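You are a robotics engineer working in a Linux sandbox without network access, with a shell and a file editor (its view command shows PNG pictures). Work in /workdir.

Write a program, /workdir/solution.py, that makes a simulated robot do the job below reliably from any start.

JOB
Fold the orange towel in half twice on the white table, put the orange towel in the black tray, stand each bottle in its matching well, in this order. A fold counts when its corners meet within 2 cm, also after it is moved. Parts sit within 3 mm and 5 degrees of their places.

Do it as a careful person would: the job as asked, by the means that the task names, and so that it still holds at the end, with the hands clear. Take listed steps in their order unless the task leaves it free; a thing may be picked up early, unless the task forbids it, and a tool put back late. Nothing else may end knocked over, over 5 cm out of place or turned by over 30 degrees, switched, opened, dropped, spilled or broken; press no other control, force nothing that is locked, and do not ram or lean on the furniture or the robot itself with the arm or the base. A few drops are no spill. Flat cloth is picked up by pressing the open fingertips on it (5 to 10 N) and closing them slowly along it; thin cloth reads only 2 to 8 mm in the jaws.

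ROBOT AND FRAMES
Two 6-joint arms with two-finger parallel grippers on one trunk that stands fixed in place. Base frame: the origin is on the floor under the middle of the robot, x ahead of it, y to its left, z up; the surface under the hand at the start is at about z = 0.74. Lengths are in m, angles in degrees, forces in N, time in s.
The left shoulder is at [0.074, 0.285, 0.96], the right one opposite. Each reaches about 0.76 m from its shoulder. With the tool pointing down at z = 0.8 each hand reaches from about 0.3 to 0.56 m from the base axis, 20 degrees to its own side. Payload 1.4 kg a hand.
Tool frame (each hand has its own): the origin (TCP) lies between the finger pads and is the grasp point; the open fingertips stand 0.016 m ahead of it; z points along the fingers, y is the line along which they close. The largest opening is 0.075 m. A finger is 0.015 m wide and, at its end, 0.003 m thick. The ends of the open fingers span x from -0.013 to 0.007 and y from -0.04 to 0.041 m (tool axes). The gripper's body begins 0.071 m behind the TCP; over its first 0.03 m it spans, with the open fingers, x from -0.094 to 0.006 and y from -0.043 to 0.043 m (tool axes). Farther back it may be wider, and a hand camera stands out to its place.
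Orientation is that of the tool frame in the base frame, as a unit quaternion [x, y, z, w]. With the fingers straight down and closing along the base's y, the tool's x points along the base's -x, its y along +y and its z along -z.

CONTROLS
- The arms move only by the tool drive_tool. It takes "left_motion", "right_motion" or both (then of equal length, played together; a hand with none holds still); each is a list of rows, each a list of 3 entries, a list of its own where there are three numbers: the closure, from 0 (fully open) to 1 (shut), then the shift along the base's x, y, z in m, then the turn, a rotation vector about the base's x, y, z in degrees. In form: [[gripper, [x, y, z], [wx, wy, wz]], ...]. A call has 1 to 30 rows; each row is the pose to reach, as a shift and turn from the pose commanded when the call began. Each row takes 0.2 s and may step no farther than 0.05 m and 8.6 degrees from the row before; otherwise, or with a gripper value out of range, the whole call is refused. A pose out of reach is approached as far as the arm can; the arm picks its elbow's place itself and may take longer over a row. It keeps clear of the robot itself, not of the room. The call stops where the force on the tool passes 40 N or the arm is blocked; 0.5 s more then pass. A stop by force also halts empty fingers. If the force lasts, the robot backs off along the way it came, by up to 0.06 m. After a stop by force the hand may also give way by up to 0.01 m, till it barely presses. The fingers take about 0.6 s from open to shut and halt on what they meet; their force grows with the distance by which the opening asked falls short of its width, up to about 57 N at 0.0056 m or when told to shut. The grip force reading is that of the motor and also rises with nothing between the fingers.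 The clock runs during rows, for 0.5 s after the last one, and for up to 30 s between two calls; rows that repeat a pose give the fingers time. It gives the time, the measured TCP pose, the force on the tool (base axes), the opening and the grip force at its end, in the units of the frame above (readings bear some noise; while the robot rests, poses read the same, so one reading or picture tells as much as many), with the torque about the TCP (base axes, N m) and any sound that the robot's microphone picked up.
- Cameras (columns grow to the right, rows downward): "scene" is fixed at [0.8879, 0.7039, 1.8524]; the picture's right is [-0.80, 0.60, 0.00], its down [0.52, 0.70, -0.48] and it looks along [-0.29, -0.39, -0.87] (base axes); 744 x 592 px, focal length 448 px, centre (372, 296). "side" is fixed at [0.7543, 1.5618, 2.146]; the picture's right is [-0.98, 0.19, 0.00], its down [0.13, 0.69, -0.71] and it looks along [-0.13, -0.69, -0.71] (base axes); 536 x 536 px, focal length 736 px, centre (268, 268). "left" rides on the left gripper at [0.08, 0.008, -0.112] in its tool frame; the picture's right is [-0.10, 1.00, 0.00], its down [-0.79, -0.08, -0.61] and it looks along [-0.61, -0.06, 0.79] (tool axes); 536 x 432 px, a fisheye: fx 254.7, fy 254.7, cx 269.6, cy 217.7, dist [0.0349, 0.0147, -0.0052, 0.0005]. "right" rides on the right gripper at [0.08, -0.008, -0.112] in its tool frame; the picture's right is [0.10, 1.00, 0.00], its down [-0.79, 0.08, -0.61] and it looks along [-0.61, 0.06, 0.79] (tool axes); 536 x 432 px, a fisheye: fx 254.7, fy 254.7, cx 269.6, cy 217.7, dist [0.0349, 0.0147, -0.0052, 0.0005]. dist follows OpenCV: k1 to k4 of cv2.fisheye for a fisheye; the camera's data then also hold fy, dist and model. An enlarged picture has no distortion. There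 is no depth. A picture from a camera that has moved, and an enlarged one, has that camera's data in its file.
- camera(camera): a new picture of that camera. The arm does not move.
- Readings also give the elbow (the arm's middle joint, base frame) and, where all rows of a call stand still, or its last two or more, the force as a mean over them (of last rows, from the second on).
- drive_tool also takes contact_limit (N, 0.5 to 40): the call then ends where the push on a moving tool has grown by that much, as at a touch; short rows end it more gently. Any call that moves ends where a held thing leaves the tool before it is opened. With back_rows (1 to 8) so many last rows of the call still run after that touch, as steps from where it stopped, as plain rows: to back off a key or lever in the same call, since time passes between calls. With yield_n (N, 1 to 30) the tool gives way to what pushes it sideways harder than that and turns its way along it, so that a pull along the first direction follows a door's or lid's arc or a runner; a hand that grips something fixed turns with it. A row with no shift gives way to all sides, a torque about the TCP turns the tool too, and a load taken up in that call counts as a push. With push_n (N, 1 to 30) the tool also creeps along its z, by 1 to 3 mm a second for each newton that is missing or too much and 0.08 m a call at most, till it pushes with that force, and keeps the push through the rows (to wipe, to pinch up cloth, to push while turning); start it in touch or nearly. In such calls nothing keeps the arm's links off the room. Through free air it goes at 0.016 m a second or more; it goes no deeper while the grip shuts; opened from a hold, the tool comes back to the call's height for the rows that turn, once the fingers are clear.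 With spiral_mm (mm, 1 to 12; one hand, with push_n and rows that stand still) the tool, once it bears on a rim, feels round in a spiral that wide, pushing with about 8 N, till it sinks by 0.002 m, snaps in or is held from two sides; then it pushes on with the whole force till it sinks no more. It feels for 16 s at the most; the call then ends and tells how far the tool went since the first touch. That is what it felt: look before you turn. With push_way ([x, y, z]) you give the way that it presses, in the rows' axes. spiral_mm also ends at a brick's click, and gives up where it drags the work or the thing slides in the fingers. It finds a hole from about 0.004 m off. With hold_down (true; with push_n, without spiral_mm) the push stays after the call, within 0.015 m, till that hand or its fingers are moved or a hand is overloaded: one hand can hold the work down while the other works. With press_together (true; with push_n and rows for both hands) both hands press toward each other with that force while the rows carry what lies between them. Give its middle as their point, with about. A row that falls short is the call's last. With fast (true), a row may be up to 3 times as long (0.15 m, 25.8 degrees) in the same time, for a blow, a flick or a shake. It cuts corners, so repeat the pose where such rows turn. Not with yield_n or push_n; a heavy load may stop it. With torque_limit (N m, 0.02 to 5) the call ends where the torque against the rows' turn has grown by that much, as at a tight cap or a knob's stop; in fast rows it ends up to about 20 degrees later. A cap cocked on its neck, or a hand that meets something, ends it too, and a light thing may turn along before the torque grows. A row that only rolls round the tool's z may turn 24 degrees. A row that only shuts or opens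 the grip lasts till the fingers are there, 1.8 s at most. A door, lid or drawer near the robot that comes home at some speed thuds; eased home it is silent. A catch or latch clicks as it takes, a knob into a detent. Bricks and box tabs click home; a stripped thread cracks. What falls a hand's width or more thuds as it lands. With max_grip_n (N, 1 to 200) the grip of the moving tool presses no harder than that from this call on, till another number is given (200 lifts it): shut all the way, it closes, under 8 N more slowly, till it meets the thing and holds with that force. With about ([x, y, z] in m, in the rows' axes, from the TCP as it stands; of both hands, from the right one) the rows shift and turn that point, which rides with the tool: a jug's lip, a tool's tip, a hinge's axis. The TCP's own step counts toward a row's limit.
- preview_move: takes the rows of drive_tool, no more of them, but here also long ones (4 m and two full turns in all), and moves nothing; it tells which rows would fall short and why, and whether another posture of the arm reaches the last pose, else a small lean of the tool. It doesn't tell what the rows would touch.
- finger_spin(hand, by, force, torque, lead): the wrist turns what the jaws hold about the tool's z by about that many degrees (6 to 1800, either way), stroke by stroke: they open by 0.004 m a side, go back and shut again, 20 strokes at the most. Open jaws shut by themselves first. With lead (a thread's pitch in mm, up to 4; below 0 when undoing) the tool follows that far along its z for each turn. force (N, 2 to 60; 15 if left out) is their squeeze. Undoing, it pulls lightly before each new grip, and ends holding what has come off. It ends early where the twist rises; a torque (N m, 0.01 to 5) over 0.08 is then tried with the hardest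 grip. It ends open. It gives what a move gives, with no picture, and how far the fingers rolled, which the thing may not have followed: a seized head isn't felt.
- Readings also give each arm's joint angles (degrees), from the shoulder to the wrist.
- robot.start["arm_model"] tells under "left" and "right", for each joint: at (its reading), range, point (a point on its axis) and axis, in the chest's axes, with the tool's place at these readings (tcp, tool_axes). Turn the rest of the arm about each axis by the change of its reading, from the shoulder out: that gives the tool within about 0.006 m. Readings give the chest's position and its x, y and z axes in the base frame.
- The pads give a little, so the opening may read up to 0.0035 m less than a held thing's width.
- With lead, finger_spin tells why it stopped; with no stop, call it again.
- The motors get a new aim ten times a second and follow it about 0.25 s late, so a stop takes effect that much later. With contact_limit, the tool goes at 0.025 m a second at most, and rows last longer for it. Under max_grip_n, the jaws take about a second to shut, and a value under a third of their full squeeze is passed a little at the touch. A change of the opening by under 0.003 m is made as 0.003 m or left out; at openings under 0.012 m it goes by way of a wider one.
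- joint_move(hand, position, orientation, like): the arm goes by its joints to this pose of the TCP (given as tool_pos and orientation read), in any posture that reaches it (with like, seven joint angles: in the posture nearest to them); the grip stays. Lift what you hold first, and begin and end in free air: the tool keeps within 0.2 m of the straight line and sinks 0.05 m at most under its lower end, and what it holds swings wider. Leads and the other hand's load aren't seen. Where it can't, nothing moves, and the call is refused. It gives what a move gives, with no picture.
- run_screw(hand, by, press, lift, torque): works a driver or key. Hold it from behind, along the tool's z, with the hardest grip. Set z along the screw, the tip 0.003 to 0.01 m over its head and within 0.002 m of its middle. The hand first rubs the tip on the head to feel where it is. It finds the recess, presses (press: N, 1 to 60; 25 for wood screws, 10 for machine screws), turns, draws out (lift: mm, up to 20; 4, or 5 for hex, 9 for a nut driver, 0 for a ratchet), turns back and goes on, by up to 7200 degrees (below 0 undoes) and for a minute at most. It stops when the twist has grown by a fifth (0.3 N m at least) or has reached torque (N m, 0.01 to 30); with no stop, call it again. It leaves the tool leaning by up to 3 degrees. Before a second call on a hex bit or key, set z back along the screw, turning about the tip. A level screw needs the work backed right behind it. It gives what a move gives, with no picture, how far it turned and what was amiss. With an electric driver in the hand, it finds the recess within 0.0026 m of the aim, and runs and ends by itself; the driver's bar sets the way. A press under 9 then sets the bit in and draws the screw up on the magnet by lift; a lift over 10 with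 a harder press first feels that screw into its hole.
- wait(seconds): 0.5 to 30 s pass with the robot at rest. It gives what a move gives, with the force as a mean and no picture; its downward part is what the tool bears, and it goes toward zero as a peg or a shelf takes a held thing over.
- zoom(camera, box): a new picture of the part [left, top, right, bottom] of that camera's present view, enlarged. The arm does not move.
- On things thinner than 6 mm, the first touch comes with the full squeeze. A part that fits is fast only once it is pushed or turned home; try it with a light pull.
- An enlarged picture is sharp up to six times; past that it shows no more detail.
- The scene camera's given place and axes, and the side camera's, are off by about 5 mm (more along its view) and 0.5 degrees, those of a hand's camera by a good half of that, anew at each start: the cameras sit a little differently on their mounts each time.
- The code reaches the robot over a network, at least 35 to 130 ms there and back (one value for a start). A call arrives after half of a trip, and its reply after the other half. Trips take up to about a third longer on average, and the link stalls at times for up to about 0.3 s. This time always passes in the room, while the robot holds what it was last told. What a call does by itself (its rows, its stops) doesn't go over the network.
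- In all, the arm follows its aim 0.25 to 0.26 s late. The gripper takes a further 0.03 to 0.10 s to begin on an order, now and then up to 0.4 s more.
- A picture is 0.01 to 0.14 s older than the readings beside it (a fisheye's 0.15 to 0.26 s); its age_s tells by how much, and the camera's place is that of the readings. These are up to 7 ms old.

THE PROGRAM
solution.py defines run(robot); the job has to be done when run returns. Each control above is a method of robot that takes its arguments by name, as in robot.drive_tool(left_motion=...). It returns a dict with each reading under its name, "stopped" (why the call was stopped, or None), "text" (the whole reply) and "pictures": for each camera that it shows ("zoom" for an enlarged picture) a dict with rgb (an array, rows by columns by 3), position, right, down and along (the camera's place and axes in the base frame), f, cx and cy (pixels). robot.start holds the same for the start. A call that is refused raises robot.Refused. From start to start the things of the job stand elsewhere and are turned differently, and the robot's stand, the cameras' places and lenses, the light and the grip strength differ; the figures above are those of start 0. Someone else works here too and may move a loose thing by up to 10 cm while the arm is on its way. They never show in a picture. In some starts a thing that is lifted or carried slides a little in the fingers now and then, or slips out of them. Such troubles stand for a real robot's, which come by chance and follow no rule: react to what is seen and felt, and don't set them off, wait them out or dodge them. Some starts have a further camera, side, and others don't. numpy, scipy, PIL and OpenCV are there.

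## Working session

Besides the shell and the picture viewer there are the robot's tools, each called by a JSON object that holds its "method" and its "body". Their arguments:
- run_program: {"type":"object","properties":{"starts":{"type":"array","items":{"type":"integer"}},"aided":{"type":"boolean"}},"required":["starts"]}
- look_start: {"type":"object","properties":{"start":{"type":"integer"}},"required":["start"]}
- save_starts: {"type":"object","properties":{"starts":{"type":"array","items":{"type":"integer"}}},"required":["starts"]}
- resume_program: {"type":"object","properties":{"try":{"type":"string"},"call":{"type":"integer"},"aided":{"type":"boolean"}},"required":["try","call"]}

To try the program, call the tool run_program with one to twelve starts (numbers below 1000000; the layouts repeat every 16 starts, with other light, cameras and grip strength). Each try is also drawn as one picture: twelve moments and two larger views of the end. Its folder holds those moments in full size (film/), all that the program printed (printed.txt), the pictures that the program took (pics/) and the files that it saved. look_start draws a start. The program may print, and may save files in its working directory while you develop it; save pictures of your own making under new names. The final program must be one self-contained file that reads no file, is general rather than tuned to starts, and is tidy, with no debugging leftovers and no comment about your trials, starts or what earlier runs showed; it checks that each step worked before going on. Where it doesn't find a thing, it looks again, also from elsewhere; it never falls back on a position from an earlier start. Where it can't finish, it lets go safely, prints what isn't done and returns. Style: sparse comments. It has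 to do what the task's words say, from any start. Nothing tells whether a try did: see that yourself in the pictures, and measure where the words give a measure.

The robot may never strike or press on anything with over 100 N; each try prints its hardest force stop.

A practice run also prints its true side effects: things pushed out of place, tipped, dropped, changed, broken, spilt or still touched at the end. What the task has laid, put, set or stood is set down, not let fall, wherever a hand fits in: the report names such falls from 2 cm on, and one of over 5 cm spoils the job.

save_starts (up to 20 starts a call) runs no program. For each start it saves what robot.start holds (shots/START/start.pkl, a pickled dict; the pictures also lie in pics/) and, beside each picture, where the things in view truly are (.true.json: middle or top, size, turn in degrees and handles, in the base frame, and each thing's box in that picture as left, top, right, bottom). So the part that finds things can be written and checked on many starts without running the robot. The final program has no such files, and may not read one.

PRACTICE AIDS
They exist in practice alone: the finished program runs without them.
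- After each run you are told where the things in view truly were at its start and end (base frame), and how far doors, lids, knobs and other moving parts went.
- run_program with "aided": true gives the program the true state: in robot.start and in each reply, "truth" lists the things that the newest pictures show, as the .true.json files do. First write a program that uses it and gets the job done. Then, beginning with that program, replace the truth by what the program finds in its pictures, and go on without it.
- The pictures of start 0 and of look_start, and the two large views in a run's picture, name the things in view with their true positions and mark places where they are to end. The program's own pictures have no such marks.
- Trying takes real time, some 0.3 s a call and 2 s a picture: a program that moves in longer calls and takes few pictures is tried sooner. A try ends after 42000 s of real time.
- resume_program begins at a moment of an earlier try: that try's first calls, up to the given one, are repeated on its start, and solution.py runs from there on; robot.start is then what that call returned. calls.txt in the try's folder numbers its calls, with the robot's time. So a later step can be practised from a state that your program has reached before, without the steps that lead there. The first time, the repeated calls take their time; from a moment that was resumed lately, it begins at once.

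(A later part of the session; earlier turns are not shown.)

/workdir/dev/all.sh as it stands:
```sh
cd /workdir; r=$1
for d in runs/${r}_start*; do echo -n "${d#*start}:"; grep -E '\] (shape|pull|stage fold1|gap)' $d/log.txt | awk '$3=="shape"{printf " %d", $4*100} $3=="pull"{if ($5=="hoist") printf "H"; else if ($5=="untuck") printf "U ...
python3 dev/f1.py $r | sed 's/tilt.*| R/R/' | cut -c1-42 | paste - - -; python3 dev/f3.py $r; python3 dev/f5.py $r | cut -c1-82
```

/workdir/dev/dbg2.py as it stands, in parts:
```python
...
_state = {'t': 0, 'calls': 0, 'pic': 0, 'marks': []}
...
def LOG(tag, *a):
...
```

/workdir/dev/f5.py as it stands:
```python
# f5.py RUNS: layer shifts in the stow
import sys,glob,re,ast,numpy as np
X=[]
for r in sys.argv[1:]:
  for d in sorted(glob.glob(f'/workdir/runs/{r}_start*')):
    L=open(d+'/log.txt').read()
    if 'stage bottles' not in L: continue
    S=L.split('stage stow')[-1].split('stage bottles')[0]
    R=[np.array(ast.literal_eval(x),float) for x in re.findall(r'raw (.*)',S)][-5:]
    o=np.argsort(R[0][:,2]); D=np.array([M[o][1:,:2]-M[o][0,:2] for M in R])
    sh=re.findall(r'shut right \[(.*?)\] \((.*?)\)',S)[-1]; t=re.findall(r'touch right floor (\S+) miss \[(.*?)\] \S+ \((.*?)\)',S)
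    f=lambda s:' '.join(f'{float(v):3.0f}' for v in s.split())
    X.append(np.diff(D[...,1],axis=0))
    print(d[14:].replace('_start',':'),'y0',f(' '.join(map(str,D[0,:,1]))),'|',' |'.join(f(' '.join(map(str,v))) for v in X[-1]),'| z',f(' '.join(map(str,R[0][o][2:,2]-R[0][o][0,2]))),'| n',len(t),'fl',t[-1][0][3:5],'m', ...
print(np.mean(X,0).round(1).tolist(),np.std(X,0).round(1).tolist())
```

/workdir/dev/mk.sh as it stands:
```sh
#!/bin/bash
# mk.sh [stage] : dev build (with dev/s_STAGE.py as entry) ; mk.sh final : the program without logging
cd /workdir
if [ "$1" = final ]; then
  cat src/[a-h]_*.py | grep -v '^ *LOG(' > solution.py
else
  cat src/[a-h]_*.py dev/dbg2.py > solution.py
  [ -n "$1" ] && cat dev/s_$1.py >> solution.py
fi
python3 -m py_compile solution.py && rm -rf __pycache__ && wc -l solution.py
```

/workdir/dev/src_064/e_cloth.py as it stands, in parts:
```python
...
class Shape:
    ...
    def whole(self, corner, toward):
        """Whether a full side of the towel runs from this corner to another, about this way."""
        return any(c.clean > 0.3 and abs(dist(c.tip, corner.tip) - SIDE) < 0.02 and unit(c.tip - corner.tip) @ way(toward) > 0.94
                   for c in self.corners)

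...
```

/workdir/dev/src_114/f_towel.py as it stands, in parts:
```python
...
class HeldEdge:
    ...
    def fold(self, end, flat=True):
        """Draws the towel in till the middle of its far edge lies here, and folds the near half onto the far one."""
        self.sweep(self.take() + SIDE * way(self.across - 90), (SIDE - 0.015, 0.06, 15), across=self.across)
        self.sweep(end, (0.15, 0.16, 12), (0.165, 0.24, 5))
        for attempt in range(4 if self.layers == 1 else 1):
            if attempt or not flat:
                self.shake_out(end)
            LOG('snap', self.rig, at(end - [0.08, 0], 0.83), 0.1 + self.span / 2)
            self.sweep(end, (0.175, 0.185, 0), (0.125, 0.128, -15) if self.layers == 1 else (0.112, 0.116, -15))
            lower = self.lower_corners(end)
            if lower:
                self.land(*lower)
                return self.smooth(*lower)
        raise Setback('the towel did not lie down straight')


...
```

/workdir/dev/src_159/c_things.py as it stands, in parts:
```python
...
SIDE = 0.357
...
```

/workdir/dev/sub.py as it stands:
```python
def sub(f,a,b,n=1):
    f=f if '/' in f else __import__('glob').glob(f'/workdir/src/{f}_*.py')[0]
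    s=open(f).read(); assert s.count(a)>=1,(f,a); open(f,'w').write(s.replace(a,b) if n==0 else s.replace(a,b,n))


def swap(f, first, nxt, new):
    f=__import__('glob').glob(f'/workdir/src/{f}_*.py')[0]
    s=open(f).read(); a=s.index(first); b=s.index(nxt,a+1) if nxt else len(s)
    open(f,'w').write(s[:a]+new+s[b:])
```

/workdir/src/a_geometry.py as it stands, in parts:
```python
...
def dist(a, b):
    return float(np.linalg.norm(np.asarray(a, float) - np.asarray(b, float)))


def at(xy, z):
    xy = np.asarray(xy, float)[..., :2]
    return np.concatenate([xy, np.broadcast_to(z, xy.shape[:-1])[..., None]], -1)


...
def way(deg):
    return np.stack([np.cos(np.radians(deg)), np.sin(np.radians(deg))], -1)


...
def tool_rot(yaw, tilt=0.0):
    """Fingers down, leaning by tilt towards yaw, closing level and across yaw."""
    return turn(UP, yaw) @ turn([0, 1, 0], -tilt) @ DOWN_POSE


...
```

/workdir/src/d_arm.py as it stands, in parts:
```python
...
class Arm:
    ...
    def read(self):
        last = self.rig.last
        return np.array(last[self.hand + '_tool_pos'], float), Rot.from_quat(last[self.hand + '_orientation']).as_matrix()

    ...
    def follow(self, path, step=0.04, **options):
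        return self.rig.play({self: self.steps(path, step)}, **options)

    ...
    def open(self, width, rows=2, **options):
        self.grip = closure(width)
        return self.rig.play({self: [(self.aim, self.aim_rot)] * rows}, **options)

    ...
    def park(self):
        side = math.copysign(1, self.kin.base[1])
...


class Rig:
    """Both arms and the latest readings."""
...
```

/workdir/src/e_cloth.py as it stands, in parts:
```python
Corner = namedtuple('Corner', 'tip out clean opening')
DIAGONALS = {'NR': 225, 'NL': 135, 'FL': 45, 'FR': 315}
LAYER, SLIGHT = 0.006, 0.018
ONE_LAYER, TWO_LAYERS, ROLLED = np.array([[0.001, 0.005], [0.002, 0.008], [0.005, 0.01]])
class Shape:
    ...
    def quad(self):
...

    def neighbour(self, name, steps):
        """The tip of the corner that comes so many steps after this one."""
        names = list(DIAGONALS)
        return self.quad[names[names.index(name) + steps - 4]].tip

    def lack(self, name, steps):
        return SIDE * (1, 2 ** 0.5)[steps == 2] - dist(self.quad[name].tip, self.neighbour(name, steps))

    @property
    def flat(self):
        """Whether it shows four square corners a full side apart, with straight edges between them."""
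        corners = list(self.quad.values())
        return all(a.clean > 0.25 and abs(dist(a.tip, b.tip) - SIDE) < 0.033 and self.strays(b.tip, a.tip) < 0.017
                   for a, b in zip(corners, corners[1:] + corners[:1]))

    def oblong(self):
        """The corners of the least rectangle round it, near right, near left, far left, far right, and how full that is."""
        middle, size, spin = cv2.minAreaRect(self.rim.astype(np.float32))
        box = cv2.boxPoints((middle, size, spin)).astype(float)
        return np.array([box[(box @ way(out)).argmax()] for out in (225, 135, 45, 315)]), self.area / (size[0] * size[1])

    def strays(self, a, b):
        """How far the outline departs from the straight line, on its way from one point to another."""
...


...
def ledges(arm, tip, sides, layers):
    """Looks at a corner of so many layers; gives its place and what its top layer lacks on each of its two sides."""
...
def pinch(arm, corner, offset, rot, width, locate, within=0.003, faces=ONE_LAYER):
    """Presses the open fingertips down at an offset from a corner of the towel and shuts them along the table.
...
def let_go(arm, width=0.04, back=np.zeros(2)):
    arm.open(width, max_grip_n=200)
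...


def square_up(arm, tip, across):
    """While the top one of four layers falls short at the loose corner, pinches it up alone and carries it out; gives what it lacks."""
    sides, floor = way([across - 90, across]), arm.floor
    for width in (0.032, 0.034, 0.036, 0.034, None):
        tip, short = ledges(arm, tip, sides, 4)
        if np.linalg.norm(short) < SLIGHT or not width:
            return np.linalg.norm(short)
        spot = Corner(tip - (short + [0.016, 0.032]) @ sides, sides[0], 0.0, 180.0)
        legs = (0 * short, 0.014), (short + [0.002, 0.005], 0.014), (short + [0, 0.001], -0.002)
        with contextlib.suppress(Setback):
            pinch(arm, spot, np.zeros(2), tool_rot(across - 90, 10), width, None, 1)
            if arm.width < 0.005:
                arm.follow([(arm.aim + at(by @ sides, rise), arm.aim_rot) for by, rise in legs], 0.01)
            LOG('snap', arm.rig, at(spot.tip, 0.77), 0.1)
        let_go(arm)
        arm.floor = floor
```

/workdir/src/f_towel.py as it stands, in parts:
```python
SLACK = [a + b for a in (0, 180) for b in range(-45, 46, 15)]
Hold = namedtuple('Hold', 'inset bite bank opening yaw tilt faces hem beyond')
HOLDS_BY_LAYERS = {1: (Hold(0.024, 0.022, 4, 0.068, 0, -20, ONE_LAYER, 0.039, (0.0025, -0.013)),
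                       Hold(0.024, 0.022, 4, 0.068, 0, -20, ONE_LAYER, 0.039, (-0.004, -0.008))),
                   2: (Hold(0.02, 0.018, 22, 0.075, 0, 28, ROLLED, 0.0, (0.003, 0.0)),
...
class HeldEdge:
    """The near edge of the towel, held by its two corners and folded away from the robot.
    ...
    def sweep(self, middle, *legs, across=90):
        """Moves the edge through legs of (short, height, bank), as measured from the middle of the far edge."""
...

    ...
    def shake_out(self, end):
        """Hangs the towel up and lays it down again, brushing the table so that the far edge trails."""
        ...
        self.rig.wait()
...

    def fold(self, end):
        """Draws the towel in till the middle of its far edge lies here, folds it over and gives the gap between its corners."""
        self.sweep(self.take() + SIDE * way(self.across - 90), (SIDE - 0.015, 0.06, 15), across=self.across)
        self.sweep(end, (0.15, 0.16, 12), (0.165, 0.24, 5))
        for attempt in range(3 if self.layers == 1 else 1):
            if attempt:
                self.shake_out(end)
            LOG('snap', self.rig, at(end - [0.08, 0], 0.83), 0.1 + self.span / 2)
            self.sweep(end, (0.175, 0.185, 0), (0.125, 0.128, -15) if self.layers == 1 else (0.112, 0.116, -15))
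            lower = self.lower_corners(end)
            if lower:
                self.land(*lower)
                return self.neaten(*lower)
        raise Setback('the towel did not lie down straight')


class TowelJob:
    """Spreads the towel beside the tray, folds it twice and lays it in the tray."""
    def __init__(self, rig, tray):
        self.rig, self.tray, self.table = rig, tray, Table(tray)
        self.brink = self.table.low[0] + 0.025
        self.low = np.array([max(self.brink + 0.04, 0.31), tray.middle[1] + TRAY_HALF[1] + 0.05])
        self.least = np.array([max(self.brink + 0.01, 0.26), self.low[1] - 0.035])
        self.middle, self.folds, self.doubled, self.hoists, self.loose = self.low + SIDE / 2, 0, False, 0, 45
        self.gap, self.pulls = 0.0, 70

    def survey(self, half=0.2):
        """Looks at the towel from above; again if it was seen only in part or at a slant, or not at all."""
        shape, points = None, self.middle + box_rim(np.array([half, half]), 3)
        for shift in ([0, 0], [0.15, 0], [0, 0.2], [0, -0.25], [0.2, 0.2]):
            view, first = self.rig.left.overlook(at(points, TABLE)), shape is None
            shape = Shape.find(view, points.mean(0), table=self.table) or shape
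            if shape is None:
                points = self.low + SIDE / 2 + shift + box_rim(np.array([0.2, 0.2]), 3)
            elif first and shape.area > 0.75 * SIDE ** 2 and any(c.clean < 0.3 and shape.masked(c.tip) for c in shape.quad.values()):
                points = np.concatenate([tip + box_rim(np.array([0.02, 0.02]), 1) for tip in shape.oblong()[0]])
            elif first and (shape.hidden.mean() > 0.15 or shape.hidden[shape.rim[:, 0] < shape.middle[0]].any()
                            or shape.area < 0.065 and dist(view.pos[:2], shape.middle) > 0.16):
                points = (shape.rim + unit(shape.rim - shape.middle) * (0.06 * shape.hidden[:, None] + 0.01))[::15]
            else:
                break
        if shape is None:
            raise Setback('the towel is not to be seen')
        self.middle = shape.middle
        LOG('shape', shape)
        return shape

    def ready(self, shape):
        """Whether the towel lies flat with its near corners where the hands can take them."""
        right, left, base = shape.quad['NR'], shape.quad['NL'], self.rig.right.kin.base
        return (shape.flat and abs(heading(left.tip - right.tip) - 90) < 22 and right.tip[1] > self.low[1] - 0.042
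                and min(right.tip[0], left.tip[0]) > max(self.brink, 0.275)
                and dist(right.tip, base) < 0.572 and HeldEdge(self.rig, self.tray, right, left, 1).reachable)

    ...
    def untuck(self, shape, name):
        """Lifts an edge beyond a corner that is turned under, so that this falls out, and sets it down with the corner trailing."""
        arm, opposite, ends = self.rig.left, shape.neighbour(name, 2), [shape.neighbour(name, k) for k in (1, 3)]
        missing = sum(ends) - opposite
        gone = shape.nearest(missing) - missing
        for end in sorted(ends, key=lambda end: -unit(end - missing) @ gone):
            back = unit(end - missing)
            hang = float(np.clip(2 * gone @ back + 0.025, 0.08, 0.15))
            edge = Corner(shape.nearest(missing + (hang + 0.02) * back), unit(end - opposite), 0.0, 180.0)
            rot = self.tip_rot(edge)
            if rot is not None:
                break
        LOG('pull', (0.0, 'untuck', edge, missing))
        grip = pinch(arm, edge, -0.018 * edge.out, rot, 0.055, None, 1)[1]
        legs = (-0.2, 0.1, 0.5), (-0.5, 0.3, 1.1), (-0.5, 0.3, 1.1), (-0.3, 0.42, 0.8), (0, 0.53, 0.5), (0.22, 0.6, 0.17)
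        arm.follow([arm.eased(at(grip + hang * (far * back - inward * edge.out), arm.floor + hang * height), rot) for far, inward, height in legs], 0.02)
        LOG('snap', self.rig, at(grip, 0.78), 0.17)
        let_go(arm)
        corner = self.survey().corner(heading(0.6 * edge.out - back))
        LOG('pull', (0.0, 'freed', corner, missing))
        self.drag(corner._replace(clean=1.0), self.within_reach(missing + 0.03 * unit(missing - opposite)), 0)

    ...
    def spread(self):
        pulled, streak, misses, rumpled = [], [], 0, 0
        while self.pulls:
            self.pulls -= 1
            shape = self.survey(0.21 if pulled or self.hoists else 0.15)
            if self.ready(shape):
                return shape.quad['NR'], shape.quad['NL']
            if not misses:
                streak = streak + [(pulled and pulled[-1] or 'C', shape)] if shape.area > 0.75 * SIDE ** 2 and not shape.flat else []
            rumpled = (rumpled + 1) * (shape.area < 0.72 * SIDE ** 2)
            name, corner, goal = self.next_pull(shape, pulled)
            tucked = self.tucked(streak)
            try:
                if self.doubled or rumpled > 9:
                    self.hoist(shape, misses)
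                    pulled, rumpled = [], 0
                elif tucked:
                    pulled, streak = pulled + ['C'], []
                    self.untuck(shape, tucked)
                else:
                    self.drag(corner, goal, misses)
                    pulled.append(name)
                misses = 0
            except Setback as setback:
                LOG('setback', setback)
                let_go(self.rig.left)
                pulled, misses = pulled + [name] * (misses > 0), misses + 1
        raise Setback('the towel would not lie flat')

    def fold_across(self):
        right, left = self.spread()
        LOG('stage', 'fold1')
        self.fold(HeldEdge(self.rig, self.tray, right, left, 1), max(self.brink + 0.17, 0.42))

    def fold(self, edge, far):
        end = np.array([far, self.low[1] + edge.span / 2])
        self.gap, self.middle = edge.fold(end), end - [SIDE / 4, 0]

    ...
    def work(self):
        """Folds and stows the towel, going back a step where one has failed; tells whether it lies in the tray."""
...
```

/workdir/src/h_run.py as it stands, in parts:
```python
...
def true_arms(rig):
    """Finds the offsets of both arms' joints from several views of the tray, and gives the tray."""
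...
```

```bash
cd /workdir && rm -rf dev/src_172 && cp -r src dev/src_172 && cat > /tmp/e.py <<'E'
exec(open('dev/sub.py').read())
sub('e','LAYER, SLIGHT = 0.006, 0.018','LAYER, SLIGHT = 0.006, 0.02')
swap('e','    @property\n    def flat(self):','    def oblong(self):','''    def whole(self, a, b):
        """Whether two corners are square and a full side apart, with a straight edge between them."""
        return min(a.clean, b.clean) > 0.25 and abs(dist(a.tip, b.tip) - SIDE) < 0.033 and self.strays(b.tip, a.tip) < 0.017

    @property
    def flat(self):
        corners = list(self.quad.values())
        return all(map(self.whole, corners, corners[1:] + corners[:1]))

''')
swap('e','def square_up(',None,'''def square_up(arm, tip, across):
    """While the top one of four layers falls short at the loose corner, pinches it up alone and carries it out; gives what it lacks."""
    sides, floor, carried = way([across - 90, across]), arm.floor, 0
    for width in (0.032, 0.034, 0.036, 0.034, None):
        tip, short = ledges(arm, tip, sides, 4)
        if np.linalg.norm(short) < SLIGHT or carried == 2 or not width:
            return np.linalg.norm(short)
        spot, lack = Corner(tip - (short + [0.016, 0.032]) @ sides, sides[0], 0.0, 180.0), short * [1, 0.6]
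        legs = (0 * lack, 0.014), (lack + [0, -0.004], 0.014), (lack + [-0.002, -0.008], -0.002)
        with contextlib.suppress(Setback):
            pinch(arm, spot, np.zeros(2), tool_rot(across - 90, 10), width, None, 1)
            if arm.width < 0.005:
                arm.follow([(arm.aim + at(by @ sides, rise), arm.aim_rot) for by, rise in legs], 0.01)
                carried += 1
            LOG('snap', arm.rig, at(spot.tip, 0.77), 0.1)
        let_go(arm)
        arm.floor = floor


''')
sub('f','(0.0025, -0.013)','(0.003, -0.011)')
sub('f','(-0.004, -0.008)','(-0.003, -0.01)')
sub('f','0.025, 0.08, 0.15))','0.025, 0.08, 0.095))')
sub('f','''    def fold(self, end):
        """Draws the towel in till the middle of its far edge lies here, folds it over and gives the gap between its corners."""
''','''    def fold(self, end, flat):
        """Draws the towel in till the middle of its far edge lies here, folds it over and gives the gap between its corners."""
        raised = [(0.182, 0.185, 0), (0.127, 0.127, -15)] if self.layers == 1 else [(0.175, 0.185, 0), (0.112, 0.116, -15)]
''')
sub('f','            if attempt:\n                self.shake_out(end)','            if attempt or not flat:\n                self.shake_out(end)')
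sub('f','self.sweep(end, (0.175, 0.185, 0), (0.125, 0.128, -15) if self.layers == 1 else (0.112, 0.116, -15))','self.sweep(end, *raised)')
sub('f','''        """Whether the towel lies flat with its near corners where the hands can take them."""
        right, left, base = shape.quad['NR'], shape.quad['NL'], self.rig.right.kin.base
        return (shape.flat and abs(''','''        """Whether the hands can take the near corners, and the towel lies flat or, after many pulls, can at least be shaken out."""
        right, left, base = shape.quad['NR'], shape.quad['NL'], self.rig.right.kin.base
        spread = shape.flat or self.pulls > PATIENCE and shape.whole(right, left)
        return (spread and abs(''')
sub('f','self.gap, self.pulls = 0.0, 70','self.gap, self.pulls = 0.0, 0')
sub('f','        while self.pulls:\n            self.pulls -= 1','        while self.pulls < MOST_PULLS:\n            self.pulls += 1')
sub('f',"                return shape.quad['NR'], shape.quad['NL']\n","                return shape\n")
sub('f','''        right, left = self.spread()
        LOG('stage', 'fold1')
        self.fold(HeldEdge(self.rig, self.tray, right, left, 1), max(self.brink + 0.17, 0.42))

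    def fold(self, edge, far):''','''        shape = self.spread()
        LOG('stage', 'fold1', shape.flat)
        self.fold(HeldEdge(self.rig, self.tray, shape.quad['NR'], shape.quad['NL'], 1), max(self.brink + 0.17, 0.42), shape.flat)

    def fold(self, edge, far, flat=True):''')
sub('f','edge.fold(end), end','edge.fold(end, flat), end')
sub('f','SLACK = [a','PATIENCE, MOST_PULLS = 10, 70\nSLACK = [a')
E
python3 /tmp/e.py; cat dev/dbg2.py | sed -n 1,140p; bash dev/all.sh 159 | head -30; bash dev/all.sh 172 | head -30
```

```text
import os, pickle, traceback
np.set_printoptions(precision=4, suppress=True, linewidth=200)
_log = open('log.txt', 'a', buffering=1)
_state = {'t': 0, 'calls': 0, 'pic': 0, 'marks': []}


def rig_force(arm):
    return arm.rig.last[arm.hand + '_contact_force']


def stack(C):
    M = (1000 * C).round().astype(int)
    print('   raw', M.tolist(), file=_log)
    if max(dist(p, q) for p in C for q in C) > 0.3 and np.ptp(C[:, 0]) > np.ptp(C[:, 1]):
        M = M[np.argsort(M[:, 0])]
        return [v.tolist() for pair in (M[:2], M[2:]) for pair in [pair[np.argsort(pair[:, 2])]] for v in (pair[0], pair[1] - pair[0])]
    if max(dist(p, q) for p in C for q in C) < 0.1:
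        M = M[_state.get('order', np.argsort(M[:, 2]))]
        return ('ALL', round(1000 * max(dist(p[:2], q[:2]) for p in C for q in C)), M[0].tolist(), (M[1:] - M[0]).tolist())
    M = M[np.argsort(M[:, 1])]
    out = []
    for pair in (M[:2], M[2:]):
        pair = pair[np.argsort(pair[:, 2])]
        out += [pair[0].tolist(), (pair[1] - pair[0]).tolist()]
    return out


NAMES = {'green': 'wax', 'yellow': 'compound', 'blue': 'sealant', 'red': 'polish', 'white': 'glaze'}


def true_of(name):
    return next((t for t in _state.get('all', []) if t['name'] == name and 'centre' in t), None)


def _fmt(a):
    if isinstance(a, Bottle):
        t = true_of(NAMES[a.colour] + ' bottle')
        return f'foot {_fmt(1000 * a.foot)} err {t and _fmt(1000 * (a.point(a.height / 2) - t["centre"]))}'
    if isinstance(a, (float, np.floating)):
        return f'{a:.4f}'
    if isinstance(a, np.ndarray) and a.size and np.abs(a).max() > 1.5:
        return str(a.round(1))
    if isinstance(a, (list, tuple)):
        return '(' + ' '.join(_fmt(b) for b in a) + ')'
    return str(a)


def LOG(tag, *a):
    if tag == 'call':
        arm, astray = a
        known = ('time', 'left_', 'right_', 'chest', 'left joints', 'right joints', 'stops so far')
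        ex = ' | '.join(l for l in arm.rig.last['text'].split('\n') if not l.startswith(known))
        if not (ex or astray):
            return
        a = (arm.hand, 'astray' if astray else '', 1000 * (arm.pos - arm.aim), round(angle(arm.rot, arm.aim_rot), 1), ex[:160])
    if tag in ('shape', 'pull'):
        _state['marks'].append((_state['pic'], tag, (a[0].rim, a[0].hidden, [tuple(c) for c in a[0].corners]) if tag == 'shape' else (a[0][1], tuple(a[0][2]), a[0][3])))
        pickle.dump(_state['marks'], open('marks.pkl', 'wb'))
        a = (a[0].area / SIDE ** 2, a[0].hidden.mean(), _state.get('towel')) if tag == 'shape' else (a[0][0], a[0][1], a[0][2].tip, a[0][2].clean, a[0][3])
    if tag == 'view':
        return keep_view(a[0], [a[1]], args=a[2:])
    if tag == 'gap' and _state.get('corners') is not None:
        a = (*a, stack(_state['corners']))
    if tag == 'order':
        if _state.get('corners') is not None:
            _state['order'] = np.argsort(_state['corners'][:, 2])
        return
    if tag == 'keep':
        rig, tray = a
        pickle.dump(({x.hand: (x.offsets, x.mount) for x in (rig.left, rig.right)}, vars(tray)), open(f'/workdir/dev/starts/{start_no()}_cal.pkl', 'wb'))
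        return
    if tag == 'hang' and not _state.get('hang'):
        return
    if tag in ('snap', 'hang'):
        tag = 'snap'
        if not _state.get('aided'):
            return
        rig, P, half = a
        v = rig.robot.start['pictures']['scene']
        q = np.array([v['right'], v['down'], v['along']]) @ (P - v['position'])
        c, h = np.array([v['cx'], v['cy']]) + v['f'] * q[:2] / q[2], half * v['f'] / q[2]
        H, W = v['rgb'].shape[:2]
        rig.robot.zoom(camera='scene', box=[int(max(0, c[0] - h * W / H)), int(max(0, c[1] - h)), int(min(W, c[0] + h * W / H)), int(min(H, c[1] + h))])
        C = _state.get('corners')
        a = () if C is None else stack(C)
    if tag == 'stub':
        arm, out = a
        seen = tip_near(arm.look(), arm.tips[:2], out, arm.tips[2] + 0.003, 0.04)
        C = _state['corners']
        a = (arm.hand, None if seen is None else 1000 * (seen - arm.tips[:2]), 1000 * (C[np.linalg.norm(C - arm.tips, axis=1).argmin()] - arm.tips))
    if tag == 'side':
        if not _state.get('close'):
            return
        a[0].robot.zoom(camera='left', box=[90, 10, 450, 300])
        tag, a = 'snap', stack(_state['corners'])
    if tag == 'landed':
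        if not _state.get('close'):
            return
        for arm in (a[0].left, a[0].right)[:3 - len(a)]:
            arm.look([150, 110, 390, 303])
        a = [round(arm.lowest - arm.floor, 4) for arm in (a[0].left, a[0].right)]
    if tag == 'sight':
        b, t = true_of(NAMES[a[-1]] + ' bottle'), true_of('black tray')
        if b and t:
            well = np.array(t['centre']) + turn(UP, t['yaw'] + 90) @ [(a[-2] - 2) * WELL_PITCH, WELL_ROW, 0.015]
            a = (*a[:-2], 'true', 1000 * (well - at(b['centre'], b['foot_top_z'][0])), b['tilt'])
    if tag == 'placed':
        b, t = true_of(NAMES[a[1]] + ' bottle'), true_of('black tray')
        a = (a[1], b and (b['centre'], b['tilt']), t and (t['centre'], t['yaw']))
    if tag == 'truth':
        a = (*a, _state.get('towel'))
    print(f"[{_state['calls']} p{_state['pic']}]", tag, *map(_fmt, a), file=_log)


class Proxy:
    def __init__(self, robot):
        self._r, self.Refused = robot, robot.Refused
        self.start = robot.start
        _state['aided'] = 'truth' in self.start
        if self.start['time'] > 0.1:
            self.start.update(robot.wait(seconds=0.5))
            _state['aided'] = True
            self.start.update(pickle.load(open(f'/workdir/dev/starts/{start_no()}.pkl', 'rb')))
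        else:
            os.makedirs('/workdir/dev/starts', exist_ok=True)
            pickle.dump({k: self.start[k] for k in ('arm_model', 'pictures')}, open(f'/workdir/dev/starts/{start_no()}.pkl', 'wb'))

    def __getattr__(self, name):
        def call(**k):
            assert _state['calls'] < _state.get('most', 1100), 'too many calls'
            r = getattr(self._r, name)(**k)
            _state['calls'] += 1
            _state['t'] = r.get('time', _state['t'])
            if name in ('camera', 'zoom'):
                _state['pic'] += 1
                _state['all'] = r.get('truth', [])
                for t in r.get('truth', []):
                    if t['name'] == 'black tray' and 'centre' in t:
224: 32 66 68 79 83 91 FOLD [ 0.   0.   0.5 10. ] 49 48 [14.   1.5] 26 25
     [455 p110] crash Traceback (most recent call last):
     TypeError: can't multiply sequence by non-int of type 'numpy.bool'
225: 31 60 66 70 85 85 88U 75 81 88 96 FOLD [0. 0. 0. 6.] 51 49 [10.5  0. ] 27 26
     [416 p99] setback the green bottle is not between the fingers
     [433 p104] setback the green bottle is not between the fingers
     [447 p108] setback the green bottle is not between the fingers
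     [623 p147] crash Traceback (most recent call last):
     TypeError: can't multiply sequence by non-int of type 'numpy.bool'
226: 29 58 85 93 90 94U 80 84 97 FOLD [ 0.   0.   0.  16.5] 51 51 [ 3.5 15. ] 26 26 27
     [529 p124] crash Traceback (most recent call last):
     TypeError: can't multiply sequence by non-int of type 'numpy.bool'
227: 31 60 76 83 95 FOLD [ 1.5  0.   2.  13. ] 51 48 [31.5  0. ] [32.5  0. ] [30.5  0. ] 25 25
     [305 p78] setback the white bottle is not where it was
     [475 p117] crash Traceback (most recent call last):
     TypeError: can't multiply sequence by non-int of type 'numpy.bool'
230: 33 75 89 93 FOLD [1. 0. 0. 9.] 51 48 [8.  4.5] 26 25
     [423 p108] crash Traceback (most recent call last):
     TypeError: can't multiply sequence by non-int of type 'numpy.bool'
231: 30 31 52 72 94 FOLD [11.   0.   0.5 12. ] 49 49 [11.5  1.5] 25 26
     [46 p14] setback the towel is not where it was
     [436 p108] crash Traceback (most recent call last):
     TypeError: can't multiply sequence by non-int of type 'numpy.bool'
232: 37 59 74 81 78 88U 69 67 67 72 93 94 94 91 90 93 93 FOLD [ 0.5  0.   0.  11. ] 51 49 [17.   5.5] 26 26
     [631 p139] setback the yellow bottle is not where it was
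     [704 p156] crash Traceback (most recent call last):
     TypeError: can't multiply sequence by non-int of type 'numpy.bool'
233: 32 64 75 88 92 90 87U 56 56 55 57 59 53 60 55 58 81 81 93 92 89 90 94 94 92 92 FOLD [ 0.5  0.   0.5 12. ] 51 48 [9.5 7. ] 25 26
     [876 p183] crash Traceback (most recent call last):
     TypeError: can't multiply sequence by non-int of type 'numpy.bool'
240: 33 69 76 81 84 94 FOLD [0. 0.] [ 0.  14.5] 51 49 [13.   8.5] [9. 0.] 27 26 [15.5  0. ] [0. 0.]
241: 31 61 70 71 85 82 88 87 81U 53 53 56 55 51 51 54 54 51 56 54H 34 33 33 32 35 54 58 58 57 59H 41 38 46 50
     [179 p36] setback the fingers did not catch the towel
     [283 p54] setback the fingers did not catch the towel
     [565 p100] setback the fingers did not catch the towel
     [700 p123] crash Traceback (most recent call last):
     AssertionError: too many calls
242: 29 56 58 89 89 89 89 87 87 88 88 80U 60 57 83 94 95 94 93 90 96 FOLD [0.5 0. ] [0.  9.5] 50 50 [17.5 12.5] [12.  0.] [10.5  0. ] 27 27 27 27 [23. 25.] [0. 0.]
243: 31 61 77 84 95 FOLD [1.5 0. ] [0. 9.] 51 48 [13.  0.] [0.5 0. ] 26 25 [11.5  4.5] [11.   0.5]
245: 29 57 70 93 FOLD [2. 0.] [ 1. 12.] 50 48 [6. 2.] 26 26 26 [9. 0.]
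246: 33 77 93 92 FOLD [1. 0.] [0.  7.5] 50 48 [13.5  0. ] [0.5 0. ] 26 25 [11.5  0. ]
248: 37 61 70 85 96 91 94 FOLD [0.5 0. ] [ 1.  11.5] 51 49 [10.  6.] 27 26 [16.  0.] [6. 0.]
     [149 p31] call left  [ 0.3 -1.1 15.8] 0.4000 stopped in row 1 (left hand): the force on the tool passed its li
251: 31 58 85 90 90 90 71 62 95 FOLD [0. 0.] [0.  9.5] 51 48 [18.5 10. ] [20.  0.] [5. 0.] 26 26 [16.  0.] [21.5  0. ] [19.  0.] [2. 0.]
253: 29 52 69 87 86 80 89 93 FOLD [0. 0.] [0.  9.5] 51 47 [7.  1.5] 26 25 25 [4. 7.]
254: 30 51 69 91 94 FOLD [0.5 0. ] [0. 2.] 52 48 [15.5  0. ] [20.  0.] [15.  0.] [14.5  0. ] [13.5  0. ] 27 27 [17.  0.] [8. 0.]
255: 31 75 88 94 94 FOLD [0.5 0. ] [0.5 6. ] 49 48 [14.  0.] [11.5  0. ] 27 26 [11.5  0. ]
259: 31 59 62 86 93 FOLD [0.5 0. ] [0. 9.] 49 48 [0.5 1. ] 25 25 [7. 0.]
172:240 R    0  -17   2  L   12  -17  11 z	172:242 R    0   -9   8  L   13  -15  10 z	172:243 R   -1   -7  12  L    0  -13  11 z
172:245 R   -2  -10  14  L    1  -13   7 z	172:246 R    6   -2  11  L    1   -7   7 z	172:248 R    1  -11   6  L   10  -16  11 z
172:251 R   -5   -6   3  L    8  -14  11 z	172:253 R   -2   -9  10  L    4  -14   9 z	172:254 R    1   -3  11  L    0   -5   8 z
172:255 R   -6   -5   6  L   -1  -10   8 z	172:259 R    1   -1   7  L    3  -15   5 z	
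172:259   6 |   4, -1   6,  0   3, -2 | 186 188 0.93 ; 184 187 0.94 | end 7
172:243   9 |   7,  1   9,  2   7,  5 | 186 189 0.95 ; 180 190 0.94 | end 18
172:253  10 |  10, -2   7,  0   1, -4 | 185 189 0.95 ; 187 188 0.93 ; 187 187 0.93 | end 8
172:245  10 |  10,  0  10, -3   3, -6 | 185 192 0.96 ; 186 188 0.95 ; 188 189 0.95 | end 14
172:248  13 |  13, -2  10,  6   3, -2 | 187 194 0.96 ; 185 190 0.96 | end 8
172:246  13 |   1,  8   5,  9   3, 13 | 185 190 0.95 ; 183 189 0.94 | end 12
172:251  17 |   6, -1  17, -3  11, -1 | 186 190 0.94 ; 184 188 0.96 | end 43
172:240  21 |  16, -4  21,  0  10, 16 | 192 197 0.92 ; 189 192 0.93 | end 49
numpy/_core/fromnumeric.py:3860: RuntimeWarning: Mean of empty slice.
  return _methods._mean(a, axis=axis, dtype=dtype,
numpy/_core/_methods.py:144: RuntimeWarning: invalid value encountered in scalar divide
  ret = ret.dtype.type(ret / rcount)
numpy/_core/_methods.py:222: RuntimeWarning: Degrees of freedom <= 0 for slice
  ret = _var(a, axis=axis, dtype=dtype, out=out, ddof=ddof,
numpy/_core/_methods.py:180: RuntimeWarning: invalid value encountered in divide
  arrmean = um.true_divide(arrmean, div, out=arrmean,
numpy/_core/_methods.py:214: RuntimeWarning: invalid value encountered in scalar divide
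  ret = ret.dtype.type(ret / rcount)
```

```bash
cd /workdir && cat > dev/s_tw2.py <<'E'



def stage(robot):
    global PATIENCE
    rig = Rig(robot)
    if int(robot.start['pictures']['scene']['rgb'].astype(int).sum()) % 2:
        PATIENCE = 0
    LOG('patience', PATIENCE)
    _state['most'] = 560
    TowelJob(rig, true_arms(rig)).work()
    rig.right.park()
E
bash dev/mk.sh tw2
```

```text
2233 solution.py
```

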